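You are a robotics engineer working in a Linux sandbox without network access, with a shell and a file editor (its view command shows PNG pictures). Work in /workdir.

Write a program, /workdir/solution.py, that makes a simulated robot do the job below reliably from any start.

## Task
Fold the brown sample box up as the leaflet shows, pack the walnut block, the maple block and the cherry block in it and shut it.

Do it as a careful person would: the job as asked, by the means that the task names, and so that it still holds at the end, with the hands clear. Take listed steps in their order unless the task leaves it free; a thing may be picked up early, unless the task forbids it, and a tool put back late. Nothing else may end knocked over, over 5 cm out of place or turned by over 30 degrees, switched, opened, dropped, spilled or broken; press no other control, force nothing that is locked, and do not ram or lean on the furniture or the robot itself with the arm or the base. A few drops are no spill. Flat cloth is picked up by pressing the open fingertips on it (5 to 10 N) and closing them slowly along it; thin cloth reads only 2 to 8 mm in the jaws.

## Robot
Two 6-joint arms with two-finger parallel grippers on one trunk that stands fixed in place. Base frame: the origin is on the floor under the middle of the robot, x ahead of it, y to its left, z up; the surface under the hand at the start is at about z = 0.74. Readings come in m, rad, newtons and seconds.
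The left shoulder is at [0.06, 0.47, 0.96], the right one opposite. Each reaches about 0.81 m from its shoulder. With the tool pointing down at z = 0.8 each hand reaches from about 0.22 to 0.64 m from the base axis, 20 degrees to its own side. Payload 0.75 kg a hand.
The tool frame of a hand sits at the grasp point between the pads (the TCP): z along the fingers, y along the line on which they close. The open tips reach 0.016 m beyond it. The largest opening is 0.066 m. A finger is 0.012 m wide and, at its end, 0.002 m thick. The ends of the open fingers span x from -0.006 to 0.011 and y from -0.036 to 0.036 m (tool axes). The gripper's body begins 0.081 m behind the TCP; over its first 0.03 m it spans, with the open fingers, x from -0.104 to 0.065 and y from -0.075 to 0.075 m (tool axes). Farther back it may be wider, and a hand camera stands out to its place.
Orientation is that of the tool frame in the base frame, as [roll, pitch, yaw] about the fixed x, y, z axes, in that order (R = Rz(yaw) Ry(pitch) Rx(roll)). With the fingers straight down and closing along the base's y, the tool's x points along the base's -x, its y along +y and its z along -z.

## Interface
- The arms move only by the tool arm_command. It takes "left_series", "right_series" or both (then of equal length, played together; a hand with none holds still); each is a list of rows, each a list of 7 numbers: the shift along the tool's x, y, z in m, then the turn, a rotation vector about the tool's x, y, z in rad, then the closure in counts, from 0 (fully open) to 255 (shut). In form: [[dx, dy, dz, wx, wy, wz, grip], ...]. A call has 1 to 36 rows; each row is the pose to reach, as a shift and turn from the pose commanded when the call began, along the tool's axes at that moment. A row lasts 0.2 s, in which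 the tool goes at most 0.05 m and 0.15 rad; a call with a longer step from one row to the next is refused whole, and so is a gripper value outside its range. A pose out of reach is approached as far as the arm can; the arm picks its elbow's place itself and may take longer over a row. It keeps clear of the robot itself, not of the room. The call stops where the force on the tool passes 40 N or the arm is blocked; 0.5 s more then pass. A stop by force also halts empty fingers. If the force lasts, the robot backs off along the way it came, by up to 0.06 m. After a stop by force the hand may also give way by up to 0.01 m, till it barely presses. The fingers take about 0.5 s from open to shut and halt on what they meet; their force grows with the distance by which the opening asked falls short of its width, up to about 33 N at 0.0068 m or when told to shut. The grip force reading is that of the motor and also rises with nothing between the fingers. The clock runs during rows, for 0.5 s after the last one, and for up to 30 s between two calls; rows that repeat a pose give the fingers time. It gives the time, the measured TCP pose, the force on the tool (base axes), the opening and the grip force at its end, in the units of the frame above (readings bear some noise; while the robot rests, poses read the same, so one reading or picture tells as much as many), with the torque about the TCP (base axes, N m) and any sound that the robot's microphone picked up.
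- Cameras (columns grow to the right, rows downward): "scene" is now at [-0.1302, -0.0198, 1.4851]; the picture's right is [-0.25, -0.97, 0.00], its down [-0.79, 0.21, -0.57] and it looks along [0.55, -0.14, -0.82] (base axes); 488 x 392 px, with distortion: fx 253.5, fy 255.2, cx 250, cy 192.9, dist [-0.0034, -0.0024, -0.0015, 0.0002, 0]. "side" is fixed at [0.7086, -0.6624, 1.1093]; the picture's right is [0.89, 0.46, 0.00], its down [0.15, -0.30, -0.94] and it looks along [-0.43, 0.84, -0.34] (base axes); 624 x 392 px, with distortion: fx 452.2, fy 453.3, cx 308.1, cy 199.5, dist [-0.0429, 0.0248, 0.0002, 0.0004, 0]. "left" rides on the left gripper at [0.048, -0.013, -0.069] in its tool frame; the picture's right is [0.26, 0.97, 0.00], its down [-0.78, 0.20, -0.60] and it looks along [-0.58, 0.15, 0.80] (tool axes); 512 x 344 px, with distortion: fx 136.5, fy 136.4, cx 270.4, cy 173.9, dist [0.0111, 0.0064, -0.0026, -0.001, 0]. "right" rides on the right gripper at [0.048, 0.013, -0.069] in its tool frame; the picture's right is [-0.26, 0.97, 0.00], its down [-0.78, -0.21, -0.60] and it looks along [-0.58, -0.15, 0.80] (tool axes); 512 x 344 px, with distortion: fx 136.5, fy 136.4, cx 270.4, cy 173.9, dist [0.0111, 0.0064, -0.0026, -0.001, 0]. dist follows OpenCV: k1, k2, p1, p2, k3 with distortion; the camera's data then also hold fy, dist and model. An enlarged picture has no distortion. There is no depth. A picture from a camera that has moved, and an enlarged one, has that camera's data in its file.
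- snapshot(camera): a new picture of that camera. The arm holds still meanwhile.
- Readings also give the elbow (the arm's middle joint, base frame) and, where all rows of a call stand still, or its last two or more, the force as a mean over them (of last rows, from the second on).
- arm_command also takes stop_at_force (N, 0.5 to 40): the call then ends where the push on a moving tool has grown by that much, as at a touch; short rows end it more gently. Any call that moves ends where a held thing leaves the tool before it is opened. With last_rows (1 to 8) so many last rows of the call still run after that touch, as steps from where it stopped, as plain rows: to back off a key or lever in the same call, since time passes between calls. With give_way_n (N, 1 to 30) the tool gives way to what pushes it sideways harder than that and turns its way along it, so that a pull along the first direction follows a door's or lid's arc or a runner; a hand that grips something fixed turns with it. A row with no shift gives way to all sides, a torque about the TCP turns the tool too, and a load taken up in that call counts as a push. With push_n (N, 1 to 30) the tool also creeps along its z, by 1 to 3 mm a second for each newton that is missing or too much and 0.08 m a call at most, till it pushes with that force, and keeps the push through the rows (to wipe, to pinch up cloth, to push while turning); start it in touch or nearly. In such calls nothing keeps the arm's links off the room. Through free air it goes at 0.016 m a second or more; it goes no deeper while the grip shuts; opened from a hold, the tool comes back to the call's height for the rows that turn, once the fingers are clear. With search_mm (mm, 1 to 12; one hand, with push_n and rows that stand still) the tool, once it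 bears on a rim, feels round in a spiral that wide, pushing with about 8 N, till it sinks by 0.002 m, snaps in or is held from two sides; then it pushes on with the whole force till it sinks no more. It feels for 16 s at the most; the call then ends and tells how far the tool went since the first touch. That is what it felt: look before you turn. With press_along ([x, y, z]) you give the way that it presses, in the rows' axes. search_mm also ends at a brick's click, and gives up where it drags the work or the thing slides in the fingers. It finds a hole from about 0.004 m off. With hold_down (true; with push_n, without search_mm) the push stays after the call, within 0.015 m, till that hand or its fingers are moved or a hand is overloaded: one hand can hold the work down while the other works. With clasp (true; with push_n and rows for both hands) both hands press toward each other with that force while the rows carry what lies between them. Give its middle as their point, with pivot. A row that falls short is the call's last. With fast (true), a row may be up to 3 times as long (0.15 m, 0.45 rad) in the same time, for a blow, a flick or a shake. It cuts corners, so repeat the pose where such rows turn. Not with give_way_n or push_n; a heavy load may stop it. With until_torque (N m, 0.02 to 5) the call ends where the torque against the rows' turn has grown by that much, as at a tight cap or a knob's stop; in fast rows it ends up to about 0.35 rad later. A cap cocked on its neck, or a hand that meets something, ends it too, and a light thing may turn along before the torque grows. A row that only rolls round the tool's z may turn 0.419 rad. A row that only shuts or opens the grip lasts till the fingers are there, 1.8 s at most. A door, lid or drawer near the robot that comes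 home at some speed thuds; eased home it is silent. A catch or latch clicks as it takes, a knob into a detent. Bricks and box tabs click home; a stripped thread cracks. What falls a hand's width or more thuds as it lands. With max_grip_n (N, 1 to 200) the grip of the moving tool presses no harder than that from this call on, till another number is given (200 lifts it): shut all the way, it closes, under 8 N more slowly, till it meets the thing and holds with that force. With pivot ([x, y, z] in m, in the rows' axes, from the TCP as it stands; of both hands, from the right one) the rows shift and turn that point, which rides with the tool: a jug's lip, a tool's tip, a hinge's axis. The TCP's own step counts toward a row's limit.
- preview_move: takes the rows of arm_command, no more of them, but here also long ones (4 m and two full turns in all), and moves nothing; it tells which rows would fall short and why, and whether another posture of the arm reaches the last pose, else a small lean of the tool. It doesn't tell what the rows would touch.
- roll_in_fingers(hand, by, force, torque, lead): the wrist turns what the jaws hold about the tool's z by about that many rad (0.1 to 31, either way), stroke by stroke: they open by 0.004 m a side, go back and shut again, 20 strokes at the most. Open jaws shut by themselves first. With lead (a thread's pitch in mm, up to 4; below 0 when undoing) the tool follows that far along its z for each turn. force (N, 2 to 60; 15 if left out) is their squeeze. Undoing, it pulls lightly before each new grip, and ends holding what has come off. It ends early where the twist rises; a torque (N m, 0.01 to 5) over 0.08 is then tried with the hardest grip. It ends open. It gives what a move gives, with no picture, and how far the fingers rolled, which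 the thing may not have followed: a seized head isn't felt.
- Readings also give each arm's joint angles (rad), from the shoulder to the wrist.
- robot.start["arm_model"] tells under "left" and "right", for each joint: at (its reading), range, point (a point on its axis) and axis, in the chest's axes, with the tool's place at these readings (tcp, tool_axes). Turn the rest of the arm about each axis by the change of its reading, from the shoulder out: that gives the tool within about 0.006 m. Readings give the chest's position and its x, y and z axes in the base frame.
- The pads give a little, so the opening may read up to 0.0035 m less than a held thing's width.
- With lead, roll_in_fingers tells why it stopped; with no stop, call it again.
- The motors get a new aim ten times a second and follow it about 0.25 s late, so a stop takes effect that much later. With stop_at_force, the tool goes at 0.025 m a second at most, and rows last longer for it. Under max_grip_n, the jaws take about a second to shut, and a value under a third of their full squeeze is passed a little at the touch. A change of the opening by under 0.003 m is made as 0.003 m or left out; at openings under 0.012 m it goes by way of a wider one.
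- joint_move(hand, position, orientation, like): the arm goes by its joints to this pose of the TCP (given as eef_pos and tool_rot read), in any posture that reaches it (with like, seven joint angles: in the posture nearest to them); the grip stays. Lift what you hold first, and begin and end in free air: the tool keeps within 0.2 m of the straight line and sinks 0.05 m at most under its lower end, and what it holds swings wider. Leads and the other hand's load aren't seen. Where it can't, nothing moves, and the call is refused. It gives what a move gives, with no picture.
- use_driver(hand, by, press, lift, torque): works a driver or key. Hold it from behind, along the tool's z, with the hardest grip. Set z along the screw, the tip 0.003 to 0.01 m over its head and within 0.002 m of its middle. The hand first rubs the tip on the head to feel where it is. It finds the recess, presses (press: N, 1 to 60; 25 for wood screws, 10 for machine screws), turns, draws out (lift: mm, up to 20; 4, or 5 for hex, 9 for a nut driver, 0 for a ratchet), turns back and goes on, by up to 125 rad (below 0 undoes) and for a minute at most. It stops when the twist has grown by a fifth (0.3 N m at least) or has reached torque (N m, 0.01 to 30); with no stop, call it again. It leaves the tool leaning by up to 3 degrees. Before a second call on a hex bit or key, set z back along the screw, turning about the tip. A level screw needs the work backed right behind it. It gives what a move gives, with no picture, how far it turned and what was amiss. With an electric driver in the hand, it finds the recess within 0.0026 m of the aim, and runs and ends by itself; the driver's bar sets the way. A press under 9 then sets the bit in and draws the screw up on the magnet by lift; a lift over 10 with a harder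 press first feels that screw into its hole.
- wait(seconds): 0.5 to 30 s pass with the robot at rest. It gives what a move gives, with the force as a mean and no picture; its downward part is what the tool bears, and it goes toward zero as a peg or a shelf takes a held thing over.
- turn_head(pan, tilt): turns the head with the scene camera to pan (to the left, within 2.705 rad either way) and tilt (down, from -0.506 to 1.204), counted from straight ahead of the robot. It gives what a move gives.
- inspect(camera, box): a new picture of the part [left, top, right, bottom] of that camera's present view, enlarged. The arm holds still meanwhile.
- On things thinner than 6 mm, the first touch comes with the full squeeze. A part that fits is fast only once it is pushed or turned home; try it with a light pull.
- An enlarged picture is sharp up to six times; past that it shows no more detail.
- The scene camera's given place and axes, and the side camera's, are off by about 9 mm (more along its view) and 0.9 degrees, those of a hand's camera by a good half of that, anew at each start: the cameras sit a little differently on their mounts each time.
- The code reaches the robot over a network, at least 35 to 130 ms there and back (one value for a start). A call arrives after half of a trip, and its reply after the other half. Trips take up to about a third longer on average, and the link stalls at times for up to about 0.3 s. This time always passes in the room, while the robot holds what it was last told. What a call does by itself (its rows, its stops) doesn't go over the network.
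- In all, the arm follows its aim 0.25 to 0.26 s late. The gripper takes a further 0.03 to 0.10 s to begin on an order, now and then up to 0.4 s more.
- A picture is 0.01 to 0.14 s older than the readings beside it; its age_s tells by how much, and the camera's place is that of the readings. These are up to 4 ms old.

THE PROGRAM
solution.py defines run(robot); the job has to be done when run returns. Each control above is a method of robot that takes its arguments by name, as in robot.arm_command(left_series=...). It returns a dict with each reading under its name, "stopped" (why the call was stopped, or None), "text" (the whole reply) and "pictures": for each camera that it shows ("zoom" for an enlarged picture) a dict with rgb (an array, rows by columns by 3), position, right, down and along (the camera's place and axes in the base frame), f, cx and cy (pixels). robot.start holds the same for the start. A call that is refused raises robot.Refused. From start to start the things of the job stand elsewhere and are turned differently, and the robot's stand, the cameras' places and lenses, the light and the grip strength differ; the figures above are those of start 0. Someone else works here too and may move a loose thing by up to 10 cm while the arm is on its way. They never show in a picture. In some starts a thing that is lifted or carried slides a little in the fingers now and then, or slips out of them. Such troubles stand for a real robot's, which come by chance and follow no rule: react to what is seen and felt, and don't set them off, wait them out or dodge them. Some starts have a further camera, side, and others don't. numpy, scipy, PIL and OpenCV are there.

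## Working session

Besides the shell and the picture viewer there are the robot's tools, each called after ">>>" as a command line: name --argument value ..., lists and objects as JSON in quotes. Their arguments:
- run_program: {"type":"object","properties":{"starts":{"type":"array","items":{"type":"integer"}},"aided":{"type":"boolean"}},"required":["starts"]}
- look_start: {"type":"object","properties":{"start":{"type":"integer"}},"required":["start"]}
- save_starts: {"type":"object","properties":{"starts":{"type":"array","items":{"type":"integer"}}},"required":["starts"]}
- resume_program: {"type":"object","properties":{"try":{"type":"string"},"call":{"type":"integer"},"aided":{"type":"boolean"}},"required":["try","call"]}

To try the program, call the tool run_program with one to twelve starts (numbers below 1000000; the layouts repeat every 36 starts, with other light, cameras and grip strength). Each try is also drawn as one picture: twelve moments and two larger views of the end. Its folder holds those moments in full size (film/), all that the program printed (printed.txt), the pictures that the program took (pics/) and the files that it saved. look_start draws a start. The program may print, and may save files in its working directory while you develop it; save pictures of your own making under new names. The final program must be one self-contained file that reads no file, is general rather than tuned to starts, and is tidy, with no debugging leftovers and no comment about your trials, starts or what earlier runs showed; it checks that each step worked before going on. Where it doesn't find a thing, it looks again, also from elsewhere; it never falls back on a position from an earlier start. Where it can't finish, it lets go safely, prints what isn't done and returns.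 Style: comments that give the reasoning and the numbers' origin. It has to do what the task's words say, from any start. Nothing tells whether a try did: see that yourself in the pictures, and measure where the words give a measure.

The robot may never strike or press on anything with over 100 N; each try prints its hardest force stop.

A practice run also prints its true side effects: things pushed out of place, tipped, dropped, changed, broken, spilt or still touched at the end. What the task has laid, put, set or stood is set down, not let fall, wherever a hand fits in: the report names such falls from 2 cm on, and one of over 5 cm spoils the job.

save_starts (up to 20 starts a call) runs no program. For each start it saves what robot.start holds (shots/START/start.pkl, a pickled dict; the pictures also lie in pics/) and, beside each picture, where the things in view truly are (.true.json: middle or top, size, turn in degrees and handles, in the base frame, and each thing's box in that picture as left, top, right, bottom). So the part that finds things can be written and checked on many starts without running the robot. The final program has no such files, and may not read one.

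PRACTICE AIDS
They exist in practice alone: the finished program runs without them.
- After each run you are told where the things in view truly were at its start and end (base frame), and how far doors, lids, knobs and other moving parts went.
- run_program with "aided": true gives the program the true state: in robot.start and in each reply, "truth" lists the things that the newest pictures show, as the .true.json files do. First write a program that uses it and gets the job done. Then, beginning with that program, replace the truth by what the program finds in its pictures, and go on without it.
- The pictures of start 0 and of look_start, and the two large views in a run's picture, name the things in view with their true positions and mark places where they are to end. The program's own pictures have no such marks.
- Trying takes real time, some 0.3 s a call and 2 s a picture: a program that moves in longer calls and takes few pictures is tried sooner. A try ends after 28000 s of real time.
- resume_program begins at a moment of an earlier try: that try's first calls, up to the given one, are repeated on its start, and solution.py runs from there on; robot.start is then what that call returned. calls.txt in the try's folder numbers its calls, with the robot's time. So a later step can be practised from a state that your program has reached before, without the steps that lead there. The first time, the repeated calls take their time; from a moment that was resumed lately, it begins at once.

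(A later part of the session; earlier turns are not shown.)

```bash
cd /workdir && sed -n 520,705p src/d_job.py
```

```text
        for arm, rows in ((self.left, (220, 180)), (self.right, (-50, -10))):
            for spot in itertools.product((0, 30, 60, 100), rows):
                ends = [box.at(*spot, 5) for box in (self.box, there)]
                if arm not in paths and ends[0][0] > 0.26 and self.poke(arm, ends):
                    paths[arm] = self.poke(arm, ends)
        if len(paths) < 2:
            raise Trouble("the blank is out of reach")
        self.press({arm: tips[0] for arm, tips in paths.items()}, 10)
        ways = {arm: tips[1][:3, 3] - tips[0][:3, 3] for arm, tips in paths.items()}
        longest = max(np.linalg.norm(way) for way in ways.values())
        # Card slides on the table with a friction of 0.4.
        self.move({arm: [Point(blend(*paths[arm], s), push=-10 * UP + 4 * unit(ways[arm]), step=1)
                         for s in np.linspace(0, 1, int(longest / 0.006) + 3)] for arm in paths})
        self.box = Box(there.place, self.box.angles)
        self.rise(*self.arms)

    def drag(self, there, wall):
        """Slide the box by a standing wall."""
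        arm = self.right if self.box.place[1, 3] + there.place[1, 3] < 0 else self.left
        motion = there.place @ inverse(self.box.place)
        self.pinch(arm, wall, 0, [lambda tip: motion @ tip])
        self.box = Box(there.place, self.box.angles)
        self.let_go(arm)
        self.rise(arm)

    def settle(self, y, within):
        """Bring the box to lie square, with its floor's middle at this y."""
        there = Box(on_table(WORK_X, y, 0))
        walls = [wall for wall in ("near side", "far side") if self.box.angles[wall] > 60]
        for _ in range(5):
            if self.box.away_from(there) < within:
                return
            self.attempt(lambda: self.drag(there, walls[0]) if walls else self.slide(there))
            self.look()
        raise Trouble("the box could not be brought to the work place")

    def until(self, name, angle, action, y=BLANK_Y, within=0.012, first=None):
        """Repeat an action, with the box at y, till the panel is seen to stay at this angle or over.
        A flat panel gives a finger no hold; `first` bends it a little, and does so again if the action leaves it lying."""
        lying = 2
        for _ in range(7):
            if self.box.angles[name] >= angle:
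                return
            self.settle(y, within)
            step = first if first and self.box.angles[name] < lying else action
            self.attempt(step)
            self.look(*LOOSE.get(name, [name]))
            lying = 2 if step is first else 15
        if self.box.angles[name] < angle:
            raise Trouble(f"the {name} does not stay folded")

    def plan(self, arm, path, least=0):
        """`path(aside)` for the least lean toward the shoulder at which the arm is not stretched out."""
        for stretch in (BENT, 0.5):
            for aside in range(least, 36, 5):
                points = path(aside)
                tips = [point.tip for point in points] + [moved(point.tip, 0.06 * UP) for point in (points[0], points[-1])]
                postures = [arm.joints_for(tip) for tip in tips]
                if all(q is not None and q[2] > stretch and q[4] > 0.25 for q in postures):
                    return points
        raise Trouble(f"the box is out of the {arm.name} hand's reach")

    def stance(self, arm, name, along, back=0, face=1):
        """The frame at a spot on a crease (or `back` mm behind it), and a function that places the hand in it."""
        crease = self.box.crease(name)
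        lengthwise = int(abs(crease[0, 0]) > 0.7)
        crease = moved(crease, (self.box.place[:3, lengthwise] * along - crease[:3, 0] * back) * MM)
        toward = np.sign((arm.shoulder - crease[:3, 3]) @ crease[:3, 1])
        # The hand's small camera faces the other hand or, with the jaws along the box, the robot.
        facing = np.array([0, face * arm.sign, 0]) if lengthwise else np.array([-1, 0, 0])
        flip = np.sign(across(crease, 0, 0, 0)[:3, 0] @ facing)
        return crease, lambda u, z, width, tilt, aside: across(crease, u, z, width, tilt, aside * toward, flip)

    def push_over(self, arm, name, along, depth, start, peak, stay=0, back=0, grip=7):
        """Take a panel from `start` to `peak` degrees with the outer finger, and let it spring back.
        No finger gets under a low edge, so the jaw presses on it and lifts it by friction till it is steep."""
        crease, hand = self.stance(arm, name, along, back)
        out, force, lever = crease[:3, 0], 1.6 * grip, depth - 14
        low = min(depth * cos_sin(start)[1], 14)

        def point(angle, aside):
            c, s = cos_sin(angle)
            late = 1 if start > 35 else np.clip((angle - 45) / 25, 0, 1)
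            under = low + (14 - low) * late
            u, z = (depth * c - 0.14 * under, depth * s - under) if angle < 82 else (lever * c, lever * s)
            bend = CREASE_TORQUE * min((angle - start) / 14, 1) / ((depth if angle < 82 else lever) * MM)
            push = late * bend * (c * UP - s * out) + (1 - late) * ((bend - force * s) / max(c, 0.3) * UP - force * out)
            return Point(hand(u + 1.5 * s, z - 1.5 * c, 56 - 12 * late, 8, aside), push=push, step=0.008)

        angles = np.linspace(start, peak, int(np.radians(peak - start) * depth / 5) + 2)
        first, *arc = self.plan(arm, lambda aside: [point(angle, aside) for angle in angles])
        beside = moved(first.tip, out * (0.006 if start > 35 else 0))
        touch = -4 * UP * (low < 14)
        self.travel({arm: beside}, OPEN)
        self.move({arm: [Point(moved(beside, 0.006 * UP), step=0.012), Point(beside, push=touch, step=0.003)]})
        self.move({arm: [Point(beside, 0.056, 0.3 * first.push + touch, dwell=1),
                         Point(first.tip, 0.044, first.push + touch, dwell=3)]}, max_grip_n=grip)
        self.move({arm: arc})
        if stay:
            # A crease that is held bent for half a minute stays up to 12 degrees farther over.
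            self.robot.wait(seconds=stay)
        self.move({arm: [Point(p.tip, step=0.01) for p, angle in zip(arc, angles[1:]) if angle > set_after(peak)][::-2]})
        self.move({arm: [Point(moved(arm.tip(arm.planned), 0.005 * out), OPEN, dwell=1)]}, max_grip_n=200)
        self.rise(arm)

    def sweep(self, name, arm, spot, along, peak, stay=0, depth=None):
        """Fold a panel that stands off the table, while the other hand pins its parent."""
        self.hold(self.other(arm), *spot)
        self.push_over(arm, name, along, depth or DEPTH[name], max(self.box.angles[name], 6), peak, stay)
        self.rise(self.other(arm))

    def pinch(self, arm, wall, along, motions, least=0, face=-1, push=0):
        """Take a standing wall by its faces and move it as `motions` (functions of the hand's pose) say."""
        angle, reach = self.box.angles[wall], DEPTH[wall] - 22
        c, s = cos_sin(angle)
        hand = self.stance(arm, wall, along, face=face)[1]

        def path(aside):
            tip = hand(reach * c - 3.4 * (wall == "front wall"), reach * s - 2, 0, 90 - angle, aside)
            return [Point(tip, step=0.012)] + [Point(motion(tip), push=-push * UP, step=0.012) for motion in motions]

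        first, *rest_of_path = self.plan(arm, path, least)
        self.approach({arm: first.tip}, 0.034)
        self.move({arm: [first]})
        self.move({arm: [Point(first.tip, 0.0, dwell=4)]}, max_grip_n=25)
        if not EMPTY < arm.width < 0.012:
            raise Setback(f"the {wall} is not in the fingers")
        self.move({arm: rest_of_path})

    def let_go(self, arm):
        tip = arm.tip(arm.planned)
        self.move({arm: [Point(tip, dwell=1), Point(tip, 0.034, dwell=1), Point(tip @ pose([0, 0, -0.035]), step=0.012)]},
                  max_grip_n=200)

    def tip_over(self, name, spot, arm, wall, along, by=42, follow=1.0):
        """First bend of a flat panel: one hand pins it, while the other raises the box by a wall."""
        self.hold(self.other(arm), *spot, 25)
        crease = self.box.crease(name)

        def tipped(angle, tip):
            return pose((turn(crease, -angle) @ tip)[:3, 3], (turn(crease, -follow * angle) @ tip)[:3, :3])

        angles = np.r_[np.linspace(0, by, 8)[1:], np.linspace(by, set_after(by), 5)[1:]]
        self.pinch(arm, wall, along, [functools.partial(tipped, angle) for angle in angles])
        self.let_go(arm)
        self.rise(*self.arms)


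class Job(Folder):
    """The leaflet's steps. Card springs back by nearly half, so each panel is bent well past its place."""

    def lever_up(self):
        """First bend of the far side: it is pinned, and the rest of the blank is raised by the opposite edge."""
        self.hold(self.right, 97, 30, 15)
        self.push_over(self.left, "near side", 30, 163 + DEPTH["near side"], 0, 45, back=163)
        self.rise(self.right)

    def far_side(self):
        self.until("far side", 79, lambda: self.sweep("far side", self.right, (-15, 35), -45, 166, 30), first=self.lever_up)

    def near_side(self):
        self.until("near side", 79, lambda: self.sweep("near side", self.right, (22, 35), -45, 160, 30),
                   first=lambda: self.tip_over("near side", (-97, 55), self.right, "far side", -25))

    def swing_ear(self, name, arm, peak=163):
        """Push an ear round its upright crease with shut fingers that reach 15 mm under its top edge.
        The other hand holds its side wall, which would else lean in and wedge the ear's foot on the card."""
        wall, holder = PANELS[name][0], self.other(arm)
        # Held at 86 degrees, the wall keeps the ear's end 4 mm higher than an upright one would.
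        lean_out = turn(self.box.crease(wall), min(86 - self.box.angles[wall], 0))
        self.pinch(holder, wall, 38 * arm.sign, [lambda tip: lean_out @ tip], 30, 1, 8)
        self.box.angles[wall] = min(self.box.angles[wall], 86)
        self.check_box()
        crease = moved(self.box.crease(name), self.box.panel(wall)[:3, 0] * 0.02)
        start = self.box.angles[name]

        def point(angle, clear, aside):
            R = self.box.place[:3, :3] @ lean(-90 * arm.sign, aside, -90 * arm.sign)
            ear = crease @ pose(R=rot_y(-np.radians(angle)))
            # There the shut fingers are 22 mm wide and 15 mm thick.
            half = np.abs(ear[:3, 2] @ R[:, :2]) @ [11, 7.5] + 1.5
            tip = pose(apply(ear, np.array([33, 0, -half - clear]) * MM), R) @ pose([0, 0, 0.015])
            return Point(tip, push=2.5 * ear[:3, 2] * (clear == 0), step=0.008)

        there, back = np.linspace(start, peak, 17), np.linspace(peak, set_after(peak), 6)[1:]
        path = self.plan(arm, lambda aside: [point(start, 10, aside)] + [point(a, 0, aside) for a in there]
```

```bash
cd /workdir && cat src/a_core.py
```

```text
import contextlib
import functools
import itertools
import re

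import cv2
import numpy as np
from scipy.optimize import least_squares
from scipy.spatial import ConvexHull, cKDTree
from scipy.spatial.transform import Rotation

MM = 1e-3
TABLE = 0.74
UP = np.array([0, 0, 1.0])


class Setback(Exception):
    """Something unforeseen has happened; the step can be begun again."""


class Trouble(Exception):
    """A step has failed and cannot be put right."""


# ---------------------------------------------------------------- geometry

def unit(v):
    v = np.asarray(v, float)
    return v / (np.linalg.norm(v, axis=-1, keepdims=True) + 1e-12)


def rot(vector):
    return cv2.Rodrigues(np.asarray(vector, float))[0]


def rotvec(R):
    return Rotation.from_matrix(R).as_rotvec()


def rot_y(a):
    c, s = np.cos(a), np.sin(a)
    return np.array([[c, 0, s], [0, 1, 0], [-s, 0, c]])


def rot_z(a):
    c, s = np.cos(a), np.sin(a)
    return np.array([[c, -s, 0], [s, c, 0], [0, 0, 1]])


def pose(p=(0, 0, 0), R=np.eye(3)):
    T = np.eye(4)
    T[:3, :3], T[:3, 3] = R, p
    return T


def inverse(T):
    return pose(-T[:3, :3].T @ T[:3, 3], T[:3, :3].T)


def twist(x):
    return pose(x[:3], rot(x[3:]))


def untwist(T):
    return np.r_[T[:3, 3], rotvec(T[:3, :3])]


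def apply(T, points):
    return np.asarray(points) @ T[:3, :3].T + T[:3, 3]


def moved(T, shift):
    return pose(T[:3, 3] + shift, T[:3, :3])


def blend(A, B, s):
    return pose(A[:3, 3] * (1 - s) + B[:3, 3] * s, A[:3, :3] @ rot(s * rotvec(A[:3, :3].T @ B[:3, :3])))


def apart(A, B):
    """Distance and angle between two poses."""
    return np.linalg.norm(A[:3, 3] - B[:3, 3]), np.linalg.norm(rotvec(A[:3, :3].T @ B[:3, :3]))


def wrap(a, period=2 * np.pi):
    return (a + period / 2) % period - period / 2


def heading(degrees):
    return np.array([np.cos(np.radians(degrees)), np.sin(np.radians(degrees)), 0])


def lean(toward, by, jaws):
    """Tool axes of a hand that points down, is turned by `jaws` from its start
    orientation and then leans its body `by` toward a heading (all in degrees)."""
    return rot(np.radians(by) * heading(toward + 90)) @ rot_z(np.radians(jaws)) @ rot_y(np.pi)


# ---------------------------------------------------------------- the arms

# Link lengths and joint ranges are those of robot.start["arm_model"].
UPPER_ARM, FOREARM, WRIST_TO_TCP = np.array([0.0596, 0, 0.3]), 0.3, 0.1998
JOINT_LOW = np.array([-3.054, -1.815, 0.035, -3.054, -1.833, -3.054])
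JOINT_HIGH = np.array([3.054, 1.222, 3.107, 3.054, 2.199, 3.054])
# All plans place the middle of the fingertips, which lies here in the tool frame.
TIP = pose([0.0025, 0, 0.016])
# Shut jaws read 0 mm, and 2 mm on a single card.
OPEN, EMPTY = 0.066, 0.0008
# N m per rad of the joints' servos, from their sag under the arm's weight.
STIFFNESS = np.array([210, 280, 350, 80, 100, 30])


def cuboid(*spans):
    """Corners of a box that is given by its three spans in mm."""
    return np.array(list(itertools.product(*spans))) * MM


# The deck that carries the arms juts out over the table.
DECK = cuboid((-300, 175), (-700, 700), (780, 835))


def finger_hull(side, width):
    """Corners of a finger in the tip frame, from its profile in the hand camera's pictures."""
    return np.array([[x * half * MM, side * (width / 2 + y * MM), -back * MM]
                     for back, half, inner, outer in ((0, 6, 0, 2), (16, 11.5, 0, 8), (56, 25, 4, 23), (73, 30, 6, 25), (97, 17, 6, 25))
                     for x in (-1, 1) for y in (inner, outer)])


def hand_hulls(width):
    """Convex parts of a hand in the tip frame: fingers, palm, the two cameras and the wrist."""
    return [finger_hull(1, width), finger_hull(-1, width), cuboid((-20, 20), (-80, 80), (-125, -97)),
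            cuboid((0, 66), (-30, 30), (-125, -72)), cuboid((-106, 0), (-24, 24), (-170, -115)),
            cuboid((-40, 40), (-40, 40), (-215, -125))]


class Arm:
    """One arm: its kinematics, its calibration and a model of its soft joints."""

    def __init__(self, name):
        self.name = name
        self.sign = -1 if name == "left" else 1
        self.shoulder = np.array([0.06, -0.47 * self.sign, 0.96])
        self.offsets, self.shift, self.mount = np.zeros(6), np.zeros(3), np.eye(4)
        self.q = self.aim = self.goal = None
        self.width = self.opening = OPEN
        # A joint comes to rest short of its aim by sag + friction * (way it moved).
        # Both grow with the load: columns are 1 and the weight's torque.
        self.sag = np.array([[0, 0], [6, 2.8], [6, 0], [0, 6], [0, 10], [0, 0]]) * 1e-3
        self.friction = np.array([[2.5, 0], [12.5, 1], [9, 0], [5, 0], [5, 0], [3, 0]]) * 1e-3
        self.rests, self.unsure = [], False

    def chain(self, q):
        """TCP pose, Jacobian and (shoulder, elbow, wrist) of the ideal arm."""
        s = self.sign
        R0 = rot_z(s * q[0])
        R1 = R0 @ rot_y(q[1])
        R2 = R1 @ rot_y(q[2])
        R4 = R2 @ rot_z(s * q[3]) @ rot_y(q[4])
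        R5 = R4 @ rot_z(s * q[5])
        elbow = self.shoulder + R1 @ UPPER_ARM
        wrist = elbow + R2[:, 2] * FOREARM
        tcp = wrist + R5[:, 2] * WRIST_TO_TCP
        axes = np.array([s * R0[:, 2], R1[:, 1], R2[:, 1], s * R2[:, 2], R4[:, 1], s * R5[:, 2]])
        points = np.array([self.shoulder, self.shoulder, elbow, wrist, wrist, wrist])
        return pose(tcp, R5), np.vstack([np.cross(axes, tcp - points).T, axes.T]), points[1:4]

    def tip(self, q=None):
        """Where the fingertips truly are at these joint readings."""
        return moved(self.chain((self.q if q is None else q) + self.offsets)[0], self.shift) @ TIP

    def hulls(self):
        """Convex shapes that enclose the arm where it is."""
        shoulder, elbow, wrist = self.chain(self.q + self.offsets)[2]
        link = cuboid(*[(-45, 45)] * 3)
        return [apply(self.tip(), hull) for hull in hand_hulls(self.width)] + [
            np.vstack([link + elbow, link + end]) for end in (shoulder, wrist)]

    def joints_for(self, tip, near=None):
        """The joint readings that put the fingertips there, or None if there are none."""
        T = moved(tip, -self.shift) @ inverse(TIP)
        wrist = T[:3, 3] - WRIST_TO_TCP * T[:3, 2] - self.shoulder
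        out, upper = np.hypot(*wrist[:2]), np.linalg.norm(UPPER_ARM)
        cosine = (wrist @ wrist - upper ** 2 - FOREARM ** 2) / (2 * upper * FOREARM)
        if abs(cosine) > 1:
            return None
        swing, bend, crank = np.arctan2(wrist[1], wrist[0]), np.arccos(cosine), np.arctan2(*UPPER_ARM[::2])
        rise = np.arctan2(out, wrist[2]) - np.arctan2(FOREARM * np.sin(bend), upper + FOREARM * cosine)
        M = (rot_z(swing) @ rot_y(rise + bend)).T @ T[:3, :3]
        s = self.sign
        options = [np.array([s * swing, rise - crank, bend + crank, s * np.arctan2(f * M[1, 2], f * M[0, 2]),
                             f * np.arccos(np.clip(M[2, 2], -1, 1)), s * np.arctan2(f * M[2, 1], -f * M[2, 0])])
                   - self.offsets for f in (1, -1)]
        q = options[0] if near is None else min(options, key=lambda o: np.abs(o - near).sum())
        return q if (q > JOINT_LOW + 0.03).all() and (q < JOINT_HIGH - 0.03).all() else None

    def load(self, q):
        """Rows of (1, torque of the arm's weight) for each joint; the masses are estimates."""
        T, J, (shoulder, elbow, wrist) = self.chain(q)
        masses = np.array([0.8, 0.73, 0.11, 0.6])
        centres = np.array([shoulder + 0.7 * (elbow - shoulder), elbow + 0.63 * (wrist - elbow),
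                            wrist + 0.04 * T[:3, 2], wrist + 0.11 * T[:3, 2] - 0.015 * T[:3, 0]])
        torque = np.zeros(6)
        for j, (point, first) in enumerate([(shoulder, 0), (elbow, 1), (wrist, 2), (wrist, 2), (wrist, 3)], 1):
            torque[j] = J[3:, j] @ np.cross(masses[first:] @ (centres[first:] - point), [0, 0, -9.81])
        return np.column_stack([np.ones(6), torque])

    def play(self, q):
        """Sag and half the width of the friction's dead band at this posture."""
        load = self.load(q)
        return (self.sag * load).sum(1), (self.friction * np.abs(load)).sum(1)

    def learn(self, way):
        """Take in where the joints came to rest after a free move, and refit sag and friction."""
        sag, friction = self.play(self.q)
        self.rests.append((self.q - self.aim, way, self.load(self.q)))
        errors, ways, loads = (np.array(x) for x in zip(*self.rests[-40:]))
        for j in range(6):
            rows = np.abs(ways[:, j]) > 0.99
            load, w = loads[rows, j], ways[rows, j]
            left = errors[rows, j] - load @ self.sag[j] + w * (np.abs(load) @ self.friction[j])
            A = np.column_stack([np.ones(len(w)), -w])
            change = np.linalg.solve(A.T @ A + 1.5 * np.eye(2), A.T @ left)
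            self.sag[j, 0] += change[0]
            self.friction[j, 0] = max(self.friction[j, 0] + change[1], 1e-3)

    def read(self, reply):
        q = np.delete(reply[self.name + "_joint angles"], 2)
        T, J, _ = self.chain(q)
        # The position is read ten times as finely as the angles, so it refines them.
        self.q = q + np.linalg.pinv(J[:3]) @ (reply[self.name + "_eef_pos"] - T[:3, 3])
        self.width = reply[self.name + "_gripper_width"]
        self.force = np.array(reply[self.name + "_ft_force"])

    def aims(self, postures, pushes):
        """The aims that take the joints through these postures, pushing with these forces."""
        way, last, aims = self.way, self.planned, []
        for q, push in zip(postures, pushes):
            # A joint counts as having turned round after 3 mrad; less would only chatter.
            way = np.clip(way + (q - last) / 0.0015, -1, 1)
            sag, friction = self.play(q)
            torque = self.chain(q)[1][:3].T @ push
            aims.append(np.clip(q - sag + friction * way + torque / STIFFNESS, JOINT_LOW + 0.004, JOINT_HIGH - 0.004))
            last = q
        return aims, way


def rest(arm):
    return pose([0.32, -0.40 * arm.sign, 1.0], lean(0, 0, 0))


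class Point:
    """A waypoint: fingertip pose, jaw opening, push in N, and the step per 0.2 s row on the way to it."""

    def __init__(self, tip, opening=None, push=(0, 0, 0), step=0.02, dwell=0, by_joints=False):
        self.tip, self.opening, self.push = tip, opening, np.array(push, float)
        self.step, self.dwell, self.by_joints = step, dwell, by_joints


class Body:
    """The robot's two arms, moved along waypoints in true coordinates."""

    def __init__(self, robot):
        self.robot = robot
        self.left, self.right = self.arms = Arm("left"), Arm("right")
        self.heard = ""
        self.read(robot.start)
        for arm in self.arms:
            self.take_up(arm)

    def read(self, reply):
        self.reply = reply
        for arm in self.arms:
            arm.read(reply)

    @staticmethod
    def rows(arm, points):
        """Posture, opening and push for each row of a path that begins where the arm is."""
        q, opening, push, rows = arm.planned, arm.opening, arm.push, []
        for point in points:
            start, q_start = arm.tip(q), q
            distance, angle = apart(start, point.tip)
            # Turning about the tips swings the wrist, 0.2 m up, so it counts as a way too.
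            count = max(distance / point.step, angle / min(0.11, point.step / 0.1), 1)
            if point.by_joints:
                q_end = arm.joints_for(point.tip)
                if q_end is None:
                    raise Setback(f"the {arm.name} hand cannot reach {point.tip[:3, 3].round(3)}")
                count = max(count, np.abs(q_end - q).max() / 0.13)
            count = int(np.ceil(count))
            new_opening = opening if point.opening is None else point.opening
            for s in np.arange(1, count + 1) / count:
                new = q_start + s * (q_end - q_start) if point.by_joints else arm.joints_for(blend(start, point.tip, s), q)
                if new is None or np.abs(new - q).max() > 1:
                    raise Setback(f"the {arm.name} hand cannot go straight to {point.tip[:3, 3].round(3)}")
                q = new
                rows.append((q, opening + s * (new_opening - opening), push + s * (point.push - push)))
            opening, push = new_opening, point.push
            rows += rows[-1:] * point.dwell
        return rows

    def move(self, paths, learn=False, **options):
        """Play the paths ({arm: waypoints}) together; raises Setback if they are stopped."""
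        plans = {}
        for arm, rows in {arm: self.rows(arm, points) for arm, points in paths.items()}.items():
            postures, openings, pushes = zip(*rows)
            aims, arm.way = arm.aims(postures, pushes)
            plans[arm], arm.push, arm.planned = list(zip(aims, openings)), pushes[-1], postures[-1]
        self.play(plans, options)
        for arm in plans if learn else ():
            if apart(arm.tip(), arm.tip(arm.planned))[0] > 0.012:
                arm.unsure = True
            if not arm.unsure:
                arm.learn(arm.way)

    @staticmethod
    def split(arm, plan):
        """Crossing the dead band may make a row longer than is allowed, so such rows are split."""
        rows, last = [], arm.aim
        for aim, opening in plan:
            distance, angle = apart(arm.chain(last)[0], arm.chain(aim)[0])
            parts = int(max(distance / 0.047, angle / 0.14)) + 1
            rows += [(last + (aim - last) * (k + 1) / parts, opening) for k in range(parts)]
            last = aim
        return rows

    def play(self, plans, options):
        """Send rows of (joint aims, opening), 36 to a call."""
        plans = {arm: self.split(arm, plan) for arm, plan in plans.items()}
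        length = max(map(len, plans.values()))
        plans = {arm: (plan + plan[-1:] * length)[:length] for arm, plan in plans.items()}
        for first in range(0, length, 36):
            gripping = [arm.name for arm in self.arms if arm.opening == 0 and arm.width > EMPTY]
            series = {}
            for arm, plan in plans.items():
                back = inverse(arm.chain(arm.aim)[0])
                series[arm.name + "_series"] = [
                    untwist(back @ arm.chain(aim)[0]).tolist() + [int(round(255 * (1 - opening / OPEN)))]
                    for aim, opening in plan[first:first + 36]]
                arm.aim, arm.opening = plan[:first + 36][-1]
            self.read(self.robot.arm_command(**series, **options))
            self.heard += self.reply["text"]
            stopped = self.reply["stopped"] or ("out of reach" in self.reply["text"] and "out of reach")
            if not stopped:
                continue
            # The robot takes card that touches both fingers for held, and stops when it comes free.
            loss = re.search(r"row (\d+) \((\w+) hand\): the held thing left", stopped)
            if loss and loss[2] not in gripping:
                row = min(first + int(loss[1]), length - 1)
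                remaining = {arm: plans[arm][row:] if arm in plans else [(arm.aim, arm.opening)] for arm in self.arms}
                for arm in self.arms:
                    arm.aim, arm.unsure = arm.q.copy(), True
                return self.play(remaining, options)
            for arm in self.arms:
                self.take_up(arm)
                arm.unsure = True
            raise Setback(stopped)

    def take_up(self, arm):
        """After a stop the robot aims both hands at the poses it measured."""
        arm.aim, arm.planned, arm.push, arm.way = arm.q.copy(), arm.q.copy(), np.zeros(3), np.zeros(6)

    def fix_aim(self, arm, tip):
        """Go by joint_move, the one absolute command, after which the arm's aim is known exactly."""
        q = arm.joints_for(tip)
        T = arm.chain(q)[0]
        self.read(self.robot.joint_move(hand=arm.name, position=T[:3, 3].tolist(), like=np.insert(q, 2, 0).tolist(),
                                        orientation=Rotation.from_matrix(T[:3, :3]).as_euler("xyz").tolist()))
        self.take_up(arm)
        arm.aim, arm.unsure = q, False
```

```bash
cd /workdir && cat src/b_box.py src/z_dev.py
```

```text
# ---------------------------------------------------------------- the box

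CARD = 3 * MM


def mirrored(half):
    return half + [(-x, y) for x, y in half[::-1]]


def cut():
    """The flat blank as measured in enlarged pictures: for each panel its parent, a point of its
    crease, the heading from there across the panel, and its corners. In mm from the middle
    of the floor, with y toward the lid. Creases lie at half the card's thickness."""
    panels = {
        "floor": (None, (0, 0), 0, mirrored([(81.5, -81.5), (81.5, 81.5)])),
        "front wall": ("floor", (0, -81.5), -90, mirrored([(82.5, -126.5), (82.5, -81.5)])),
        "wall top": ("front wall", (0, -126.5), -90, mirrored([(78.6, -133.3), (78.6, -126.5)])),
        "inner wall": ("wall top", (0, -133.3), -90, mirrored([(76, -176.1), (78.3, -133.3)])),
        "back wall": ("floor", (0, 81.5), 90, mirrored([(82.5, 81.5), (82.5, 126.5)])),
        "lid": ("back wall", (0, 126.5), 90, mirrored([(77.8, 126.5), (77.8, 279.2)])),
        "flap": ("lid", (0, 279.2), 90, mirrored([(72.7, 279.2), (61.2, 316)]))}
    far = {
        "side": ("floor", (81.5, 0), 0, [(81.5, -78.6), (126.6, -78.6), (126.6, 78.6), (81.5, 78.6)]),
        "front ear": ("side", (104.5, -78.3), -90, [(84.2, -136.7), (114.8, -136.7), (124.7, -116.9), (124.7, -78.3), (84.2, -78.3)]),
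        "back ear": ("side", (104.5, 78.3), 90, [(84.2, 78.3), (124.7, 78.3), (124.7, 110.3), (114.8, 130.6), (84.2, 130.6)]),
        "wing": ("lid", (77, 215), 0, [(77, 133.3), (84.2, 134.4), (92.3, 139.8), (102.2, 151.5), (114.4, 172.4), (114.4, 258.4), (77, 272.4)])}
    for name, (parent, (x, y), out, corners) in far.items():
        panels["far " + name] = ("far " + parent if parent in far else parent, (x, y), out, corners)
        panels["near " + name] = ("near " + parent if parent in far else parent, (-x, y), 180 - out, [(-a, b) for a, b in corners[::-1]])
    return panels


PANELS = cut()
FLAT = {name: pose(np.r_[point, 0] * MM, rot_z(np.radians(out))) for name, (_, point, out, _) in PANELS.items()}
CORNERS = {name: apply(inverse(FLAT[name]), np.c_[panel[3], np.zeros(len(panel[3]))] * MM) for name, panel in PANELS.items()}
LID = ("lid", "flap", "far wing", "near wing")
DEPTH = {name: corners[:, 0].max() / MM for name, corners in CORNERS.items()}
CREASES = list(PANELS)[1:]
HINGES = {name: inverse(FLAT[PANELS[name][0]]) @ FLAT[name] for name in CREASES}
MIDDLE = {name: np.r_[corners.mean(0), 1] for name, corners in CORNERS.items()}
SLABS = {name: np.array([corners - CARD / 2 * UP, corners + CARD / 2 * UP]) for name, corners in CORNERS.items()}


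def grid(low, high, step=0.01):
    """Points that cover a rectangle in the xy plane."""
    x, y = np.meshgrid(*(np.linspace(a, b, int((b - a) / step) + 2) for a, b in zip(low[:2], high[:2])))
    return np.column_stack([x.ravel(), y.ravel(), 0 * x.ravel()])


GRIDS = {name: grid(corners.min(0), corners.max(0)) for name, corners in CORNERS.items()}


def cut_edges(name):
    """A panel's edges that are no creases, each as the number of its second corner and its outward normal."""
    creases = [np.eye(4)] + [HINGES[child] for child in CREASES if PANELS[child][0] == name]
    corners = CORNERS[name]
    return [(k, np.cross(unit(corners[k] - corners[k - 1]), UP)[:2]) for k in range(len(corners))
            if all(np.abs(apply(inverse(crease), corners[[k - 1, k]])[:, 0]).max() > MM for crease in creases)]


CUT_EDGES = {name: cut_edges(name) for name in PANELS}


def on_table(x, y, yaw, height=CARD / 2):
    return pose([x, y, TABLE + height], rot_z(yaw))


def yaw_of(T):
    return np.arctan2(T[1, 0], T[0, 0])


class Box:
    """Where the box's floor lies and how far each crease is folded, in degrees."""

    def __init__(self, place, angles=()):
        self.place = place
        self.angles = {**dict.fromkeys(CREASES, 0.0), **dict(angles)}

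    @classmethod
    def of(cls, numbers):
        return cls(on_table(*numbers[:3]), zip(CREASES, numbers[3:]))

    def numbers(self):
        return np.r_[self.place[:2, 3], yaw_of(self.place), [self.angles[name] for name in CREASES]]

    def frames(self):
        """Each panel's frame: on its crease, with x across the panel and z toward the box's inside."""
        frames = {"floor": self.place}
        for name in CREASES:
            frames[name] = frames[PANELS[name][0]] @ HINGES[name] @ pose(R=rot_y(-np.radians(self.angles[name])))
        return frames

    def panel(self, name):
        return self.frames()[name]

    def crease(self, name):
        """The frame that a panel would have if it were not folded."""
        return self.panel(PANELS[name][0]) @ HINGES[name]

    def corners(self, name):
        return apply(self.panel(name), CORNERS[name])

    def surface(self):
        """Points that cover all panels."""
        return np.vstack([apply(frame, GRIDS[name]) for name, frame in self.frames().items()])

    def at(self, x, y, height=3):
        """The point at x, y mm in the floor's frame and so many mm over the table."""
        return apply(self.place, np.array([x, y, height]) * MM - [0, 0, CARD / 2])

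    def lid_ajar(self):
        return 180 - self.angles["back wall"] - self.angles["lid"]

    def away_from(self, other):
        return max(np.linalg.norm(self.at(0, y) - other.at(0, y)) for y in (-130, 270))


def cos_sin(degrees):
    return np.cos(np.radians(degrees)), np.sin(np.radians(degrees))


def turn(crease, degrees):
    """The motion that folds by so many degrees about a crease."""
    return crease @ pose(R=rot_y(-np.radians(degrees))) @ inverse(crease)


def set_after(peak):
    """The angle at which a crease stays after it was bent to `peak` degrees (measured on this card)."""
    return 0.58 * peak - 7


def across(crease, u, z, width, tilt=0, aside=0, flip=1):
    """Fingertip pose with the jaws closing across a crease. The low corner of the outer finger's
    end lies at (u, z) mm from the crease. The hand leans outward by `tilt` degrees and toward
    the crease's y by `aside`; `flip` says whether the tool's y points outward."""
    c, s = cos_sin(tilt)
    out, down = np.array([c, 0, -s]), np.array([-s, 0, -c])
    R = rot(-np.radians(aside) * out) @ np.column_stack([np.cross(flip * out, down), flip * out, down])
    corner = width / 2 * out + 6 * np.clip(aside / 5, -1, 1) * np.sign(R[1, 0]) * R[:, 0]
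    return crease @ pose((np.array([u, 0, z]) - corner) * MM, R)


def outline(place, half):
    """The x and y of points that cover a rectangle about a frame's origin."""
    return apply(place, grid(-np.array(half), half))[:, :2]


def footprint(place):
    """The x and y of points that cover the flat blank."""
    return Box(place).surface()[:, :2]


def gap(a, b):
    return cKDTree(a).query(b)[0].min() if len(a) else np.inf


BLOCKS = ("walnut", "maple", "cherry")
LYING, ON_EDGE = np.array([100, 36, 18]) * MM, np.array([100, 18, 36]) * MM
CUBE = np.array(list(itertools.product((-0.5, 0.5), repeat=3)))


class Block:
    """A block's middle and turn, and its length, width and height as it lies."""

    def __init__(self, place, size=LYING):
        self.place, self.size = place, size

    def at(self, numbers):
        """The same block, at the same height, with this x, y and yaw."""
        return Block(on_table(*numbers, self.place[2, 3] - TABLE), self.size)

    def on_edge(self):
        return Block(moved(self.place, UP * (ON_EDGE[2] - self.size[2]) / 2), ON_EDGE)

    def covers(self, other):
        """Whether their footprints share more than an error of measurement explains."""
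        local = apply(inverse(self.place), np.insert(other.footprint(), 2, 0, 1))
        return (np.abs(local[:, :2]) < self.size[:2] / 2 - 0.005).all(1).any()

    def corners(self):
        return apply(self.place, CUBE * self.size)

    def footprint(self):
        return outline(self.place, self.size / 2)


# ---------------------------------------------------------------- dev harness
import pickle, time, os, traceback, copy, sys
np.set_printoptions(precision=3, suppress=True, linewidth=170)
def truth_name(n):
    n=n.replace('brown sample box ','').replace('right','far').replace('left','near').replace('lid wing','wing').replace('lid flap','flap')
    return n
def short(n): return ''.join(w[0] for w in n.replace('wing','Wing').split()) if ' ' in n else n
class Rec:
    def __init__(s,robot):
        s._r=robot; s.start=robot.start; s.Refused=robot.Refused; s.log=[]; s.truth={}; s.n=0; s.base=0; s.tag=''; s.t0=time.time(); s.fresh=set(); s.said={}; s.why=None
        s._tr(robot.start)
    def _tr(s,r):
        t=r.get('truth')
        if t is None: return
        if isinstance(t,dict): t=t['things']
        s.fresh=set()
        for x in t:
            k=truth_name(x['name']); s.truth[k]=x; s.fresh.add(k)
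    def __getattr__(s,k):
        if k.startswith('_'): raise AttributeError(k)
        def f(**a):
            r=getattr(s._r,k)(**a); s.n+=1; s._tr(r)
            keep=dict(r)
            if 'pictures' in keep: keep['pictures']={c:dict(p,rgb=cv2.imencode('.png',p['rgb'])[1]) for c,p in (r['pictures'] or {}).items()}
            s.log.append(dict(call=k,args=a,r=keep,tag=s.tag,why=s.why,n=s.base+s.n,extra=s.extra() if keep.get('pictures') else None))
            ex=[l for l in r['text'].split('\n') if l and k in('arm_command','wait','joint_move') and not l.startswith(('left_','right_','time','chest','head','left joints','right joints','stops so far'))]
            if ex: print('  !',s.base+s.n,s.tag,[x[:160] for x in ex])
            return r
        return f
    def extra(s): return None
    def place(s):
        b=s.truth['brown sample box']; yaw=np.radians(b['yaw'])
        if all(k in s.fresh for k in('front wall','back wall')):
            d=np.subtract(s.truth['back wall']['pivot'],s.truth['front wall']['pivot']); y2=np.arctan2(-d[0],d[1])
            yaw+=np.clip(0.7*wrap(y2-yaw),-0.009,0.009)
        return on_table(b['centre'][0],b['centre'][1],yaw)
    def angles(s): return {k:s.truth[k]['now'] for k in PANELS if k in s.truth}
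    def block(s,n):
        b=s.truth[n+' block']; return on_table(b['centre'][0],b['centre'][1],np.radians(b['yaw']),b['centre'][2]-TABLE)
    def state(s):
        b=s.truth['brown sample box']
        return '%s y%g t%g '%(b['centre'][:2],b['yaw'],b.get('tilt',0))+' '.join('%s%s=%.0f'%(short(k),'' if k in s.fresh else '?',v) for k,v in s.angles().items() if abs(v)>0.6 and abs(v-s.said.get(k,0))>1.5 and not s.said.update({k:v}))
class Aided(Job):
    """real perception; the truth is only printed"""
    G=None; traced=()
    def N(s): return s.robot.base+s.robot.n
    def known(s): return s.G is not None and 'brown sample box' in s.robot.truth
    def begin(s):
        Job.begin(s)
        if s.robot.truth: s.G=s.box.place@inverse(s.robot.place()); print('G',untwist(s.G)*1000)
        print('head',untwist(inverse(s.head.told)@s.head.pose)*1e3,'leaflet',s.leaflet.min(0),'edge %.3f'%s.table_edge)
    def glance(s,*loose):
        f=sys._getframe(1); caller=f.f_back.f_code.co_name if f.f_code.co_name in('look','check_box') else f.f_code.co_name
        s.robot.why=('look',loose,caller); t=time.process_time(); b=s.box; ok=Job.glance(s,*loose); s.robot.why=None
        txt='    look %d %s %s'%(s.N(),caller,'' if ok else 'NOT FOUND'); show=loose or not ok or caller=='settle' or s.box.away_from(b)>0.006
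        if s.known():
            tb=Box(s.G@s.robot.place(),s.robot.angles()); d=s.box.numbers()-tb.numbers(); d[:2]*=1e3; d[2]=np.degrees(wrap(d[2]))
            show=show or np.abs(d[:2]).max()>3 or abs(d[2])>1.5
            txt+=' moved %.0f err %.1f %.1f %.1f '%(s.box.away_from(b)*1e3,*d[:3])+' '.join('%s=%.0f/%.0f'%(short(n),s.box.angles[n],tb.angles[n]) for n,e in zip(CREASES,d[3:]) if n in loose or (abs(e)>7 and n in s.robot.fresh and not('ront' in n and 'ear' in n[-3:] and tb.angles['inner wall']>50) and tb.angles['lid']<60))
        else: txt+=' %s '%s.box.numbers()[:3]+' '.join('%s=%.0f'%(short(n),s.box.angles[n]) for n in loose)
        if show: print(txt,'cpu %.1f'%(time.process_time()-t))
        return ok
    def tblock(s,n): return s.G@s.robot.block(n)
    def berr(s,n,b):
        if not s.known(): return ''
        D=inverse(s.tblock(n))@b.place; return 'e(%.0f %.0f %.0f %.0f)'%(*D[:3,3]*1e3,np.degrees(wrap(yaw_of(D),np.pi)))
    def find_blocks(s):
        s.robot.why=('blocks',); Job.find_blocks(s); s.robot.why=None
        print('    blocks',s.N(),*['%s %.3f %.3f %.0f %s'%(n[0],*b.place[:2,3],np.degrees(yaw_of(b.place)),s.berr(n,b)) for n,b in s.blocks.items()])
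    def block_shift(s,name,arm):
        s.robot.why=('hover',name,arm.name)
        try: r=Job.block_shift(s,name,arm)
        finally: s.robot.why=None
        print('      hover',s.N(),name[0],arm.name[0],s.berr(name,s.blocks[name]),'edge'*(s.blocks[name].size is ON_EDGE)); return r
    def in_fingers(s,name,arm,planned):
        s.robot.why=('held',name,arm.name)
        try: r=Job.in_fingers(s,name,arm,planned)
        finally: s.robot.why=None
        tilt=s.robot.truth.get(name+' block',{}).get('tilt',0)
        if abs(r[1])>0.004 or tilt>3: print('      held',s.N(),name[0],'off %.0f'%(r[1]*1e3),s.berr(name,Block(arm.tip()@planned)),'tilt',tilt)
        return r
    def move(s,paths,**o):
        Job.move(s,paths,**o); f=sys._getframe(1)
        if f.f_code.co_name in s.traced: s.note('%s:%d'%(f.f_code.co_name,f.f_lineno-f.f_code.co_firstlineno),list(paths)[0])
    def note(s,what,arm,info=(),half=0.16):
        s.zoom(s.box.at(0,65),0.29)
        print('  ',what,s.N(),((apply(inverse(s.box.place),arm.tip()[:3,3]))*1e3).round(1),((arm.tip()-arm.tip(arm.planned))[:3,3]*1e3).round(1),'w%.1f g%.1f'%(arm.width*1e3,s.body.reply[arm.name+'_gripper_force']),arm.force,s.robot.state())
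    def mark(s,name):
        n=s.robot.base+s.robot.n
        s.marks[name]=copy.deepcopy(dict(n=n,arms=[a.__dict__ for a in s.arms],truth=s.robot.truth,job=plain({k:v for k,v in s.__dict__.items() if k not in('robot','body','left','right','arms','marks')})))
        print('MARK',name,n,'t %.0f'%s.body.reply['time'])
def plain(x):
    if isinstance(x,(Box,View,Block)): return ('obj',type(x).__name__,x.__dict__)
    if isinstance(x,dict): return {k:plain(v) for k,v in x.items()}
    return x
def unplain(x):
    if isinstance(x,tuple) and len(x)==3 and isinstance(x[0],str) and x[0]=='obj':
        o=object.__new__(globals()[x[1]]); o.__dict__.update(x[2]); return o
    if isinstance(x,dict): return {k:unplain(v) for k,v in x.items()}
    return x
def play(robot,steps,source=None,cls=None,quiet=False):
    """source: (glob of runs, mark): the run whose mark matches the present readings is taken."""
    import glob
    real=sys.stdout
    if quiet: sys.stdout=open('out.txt','w')
    robot=Rec(robot); job=(cls or Aided)(robot); job.marks={}
    if source:
        best=[]
        for f in glob.glob('/workdir/runs/%s/marks.pkl'%source[0]):
            m=pickle.load(open(f,'rb')).get(source[1])
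            if m: best.append((sum(np.abs(a.q-c['q']).sum() for a,c in zip(job.arms,m['arms'])),f,m))
        d,f,m=min(best,key=lambda b:b[0]); print('resumed',f,source[1],round(d,4))
        for a,c in zip(job.arms,m['arms']): a.__dict__.update(c)
        job.body.read(robot.start); job.__dict__.update(unplain(m['job'])); robot.base=m['n']
        for k,v in m['truth'].items(): robot.truth.setdefault(k,v)
    robot.extra=lambda:dict(q=[a.q.copy() for a in job.arms],width=[a.width for a in job.arms],cal=[(a.offsets,a.shift,a.mount) for a in job.arms],G=job.G,head_error=job.head_error,card=dict(job.card),leaflet=job.leaflet,truth=copy.deepcopy(robot.truth),fresh=set(robot.fresh),box=job.box and (job.box.place.copy(),dict(job.box.angles)),blocks={n:(b.place.copy(),b.size) for n,b in job.blocks.items()})
    try:
        for step in steps:
            name=step if isinstance(step,str) else step.__name__
            robot.tag=name; print('==',name)
            getattr(job,step)() if isinstance(step,str) else step(job)
            job.mark(name)
    except Exception: traceback.print_exc(file=__import__('sys').stdout)
    job.mark('end')
    pickle.dump(job.marks,open('marks.pkl','wb')); pickle.dump(robot.log,open('log.pkl','wb'))
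    sys.stdout.flush(); sys.stdout=real
    print('real s',round(time.time()-robot.t0),'calls',robot.n)
ALL=['begin','clear_table','far_side','near_side','ears','front_up','front_roll','wings','flap','back_wall','pack','shut']
```

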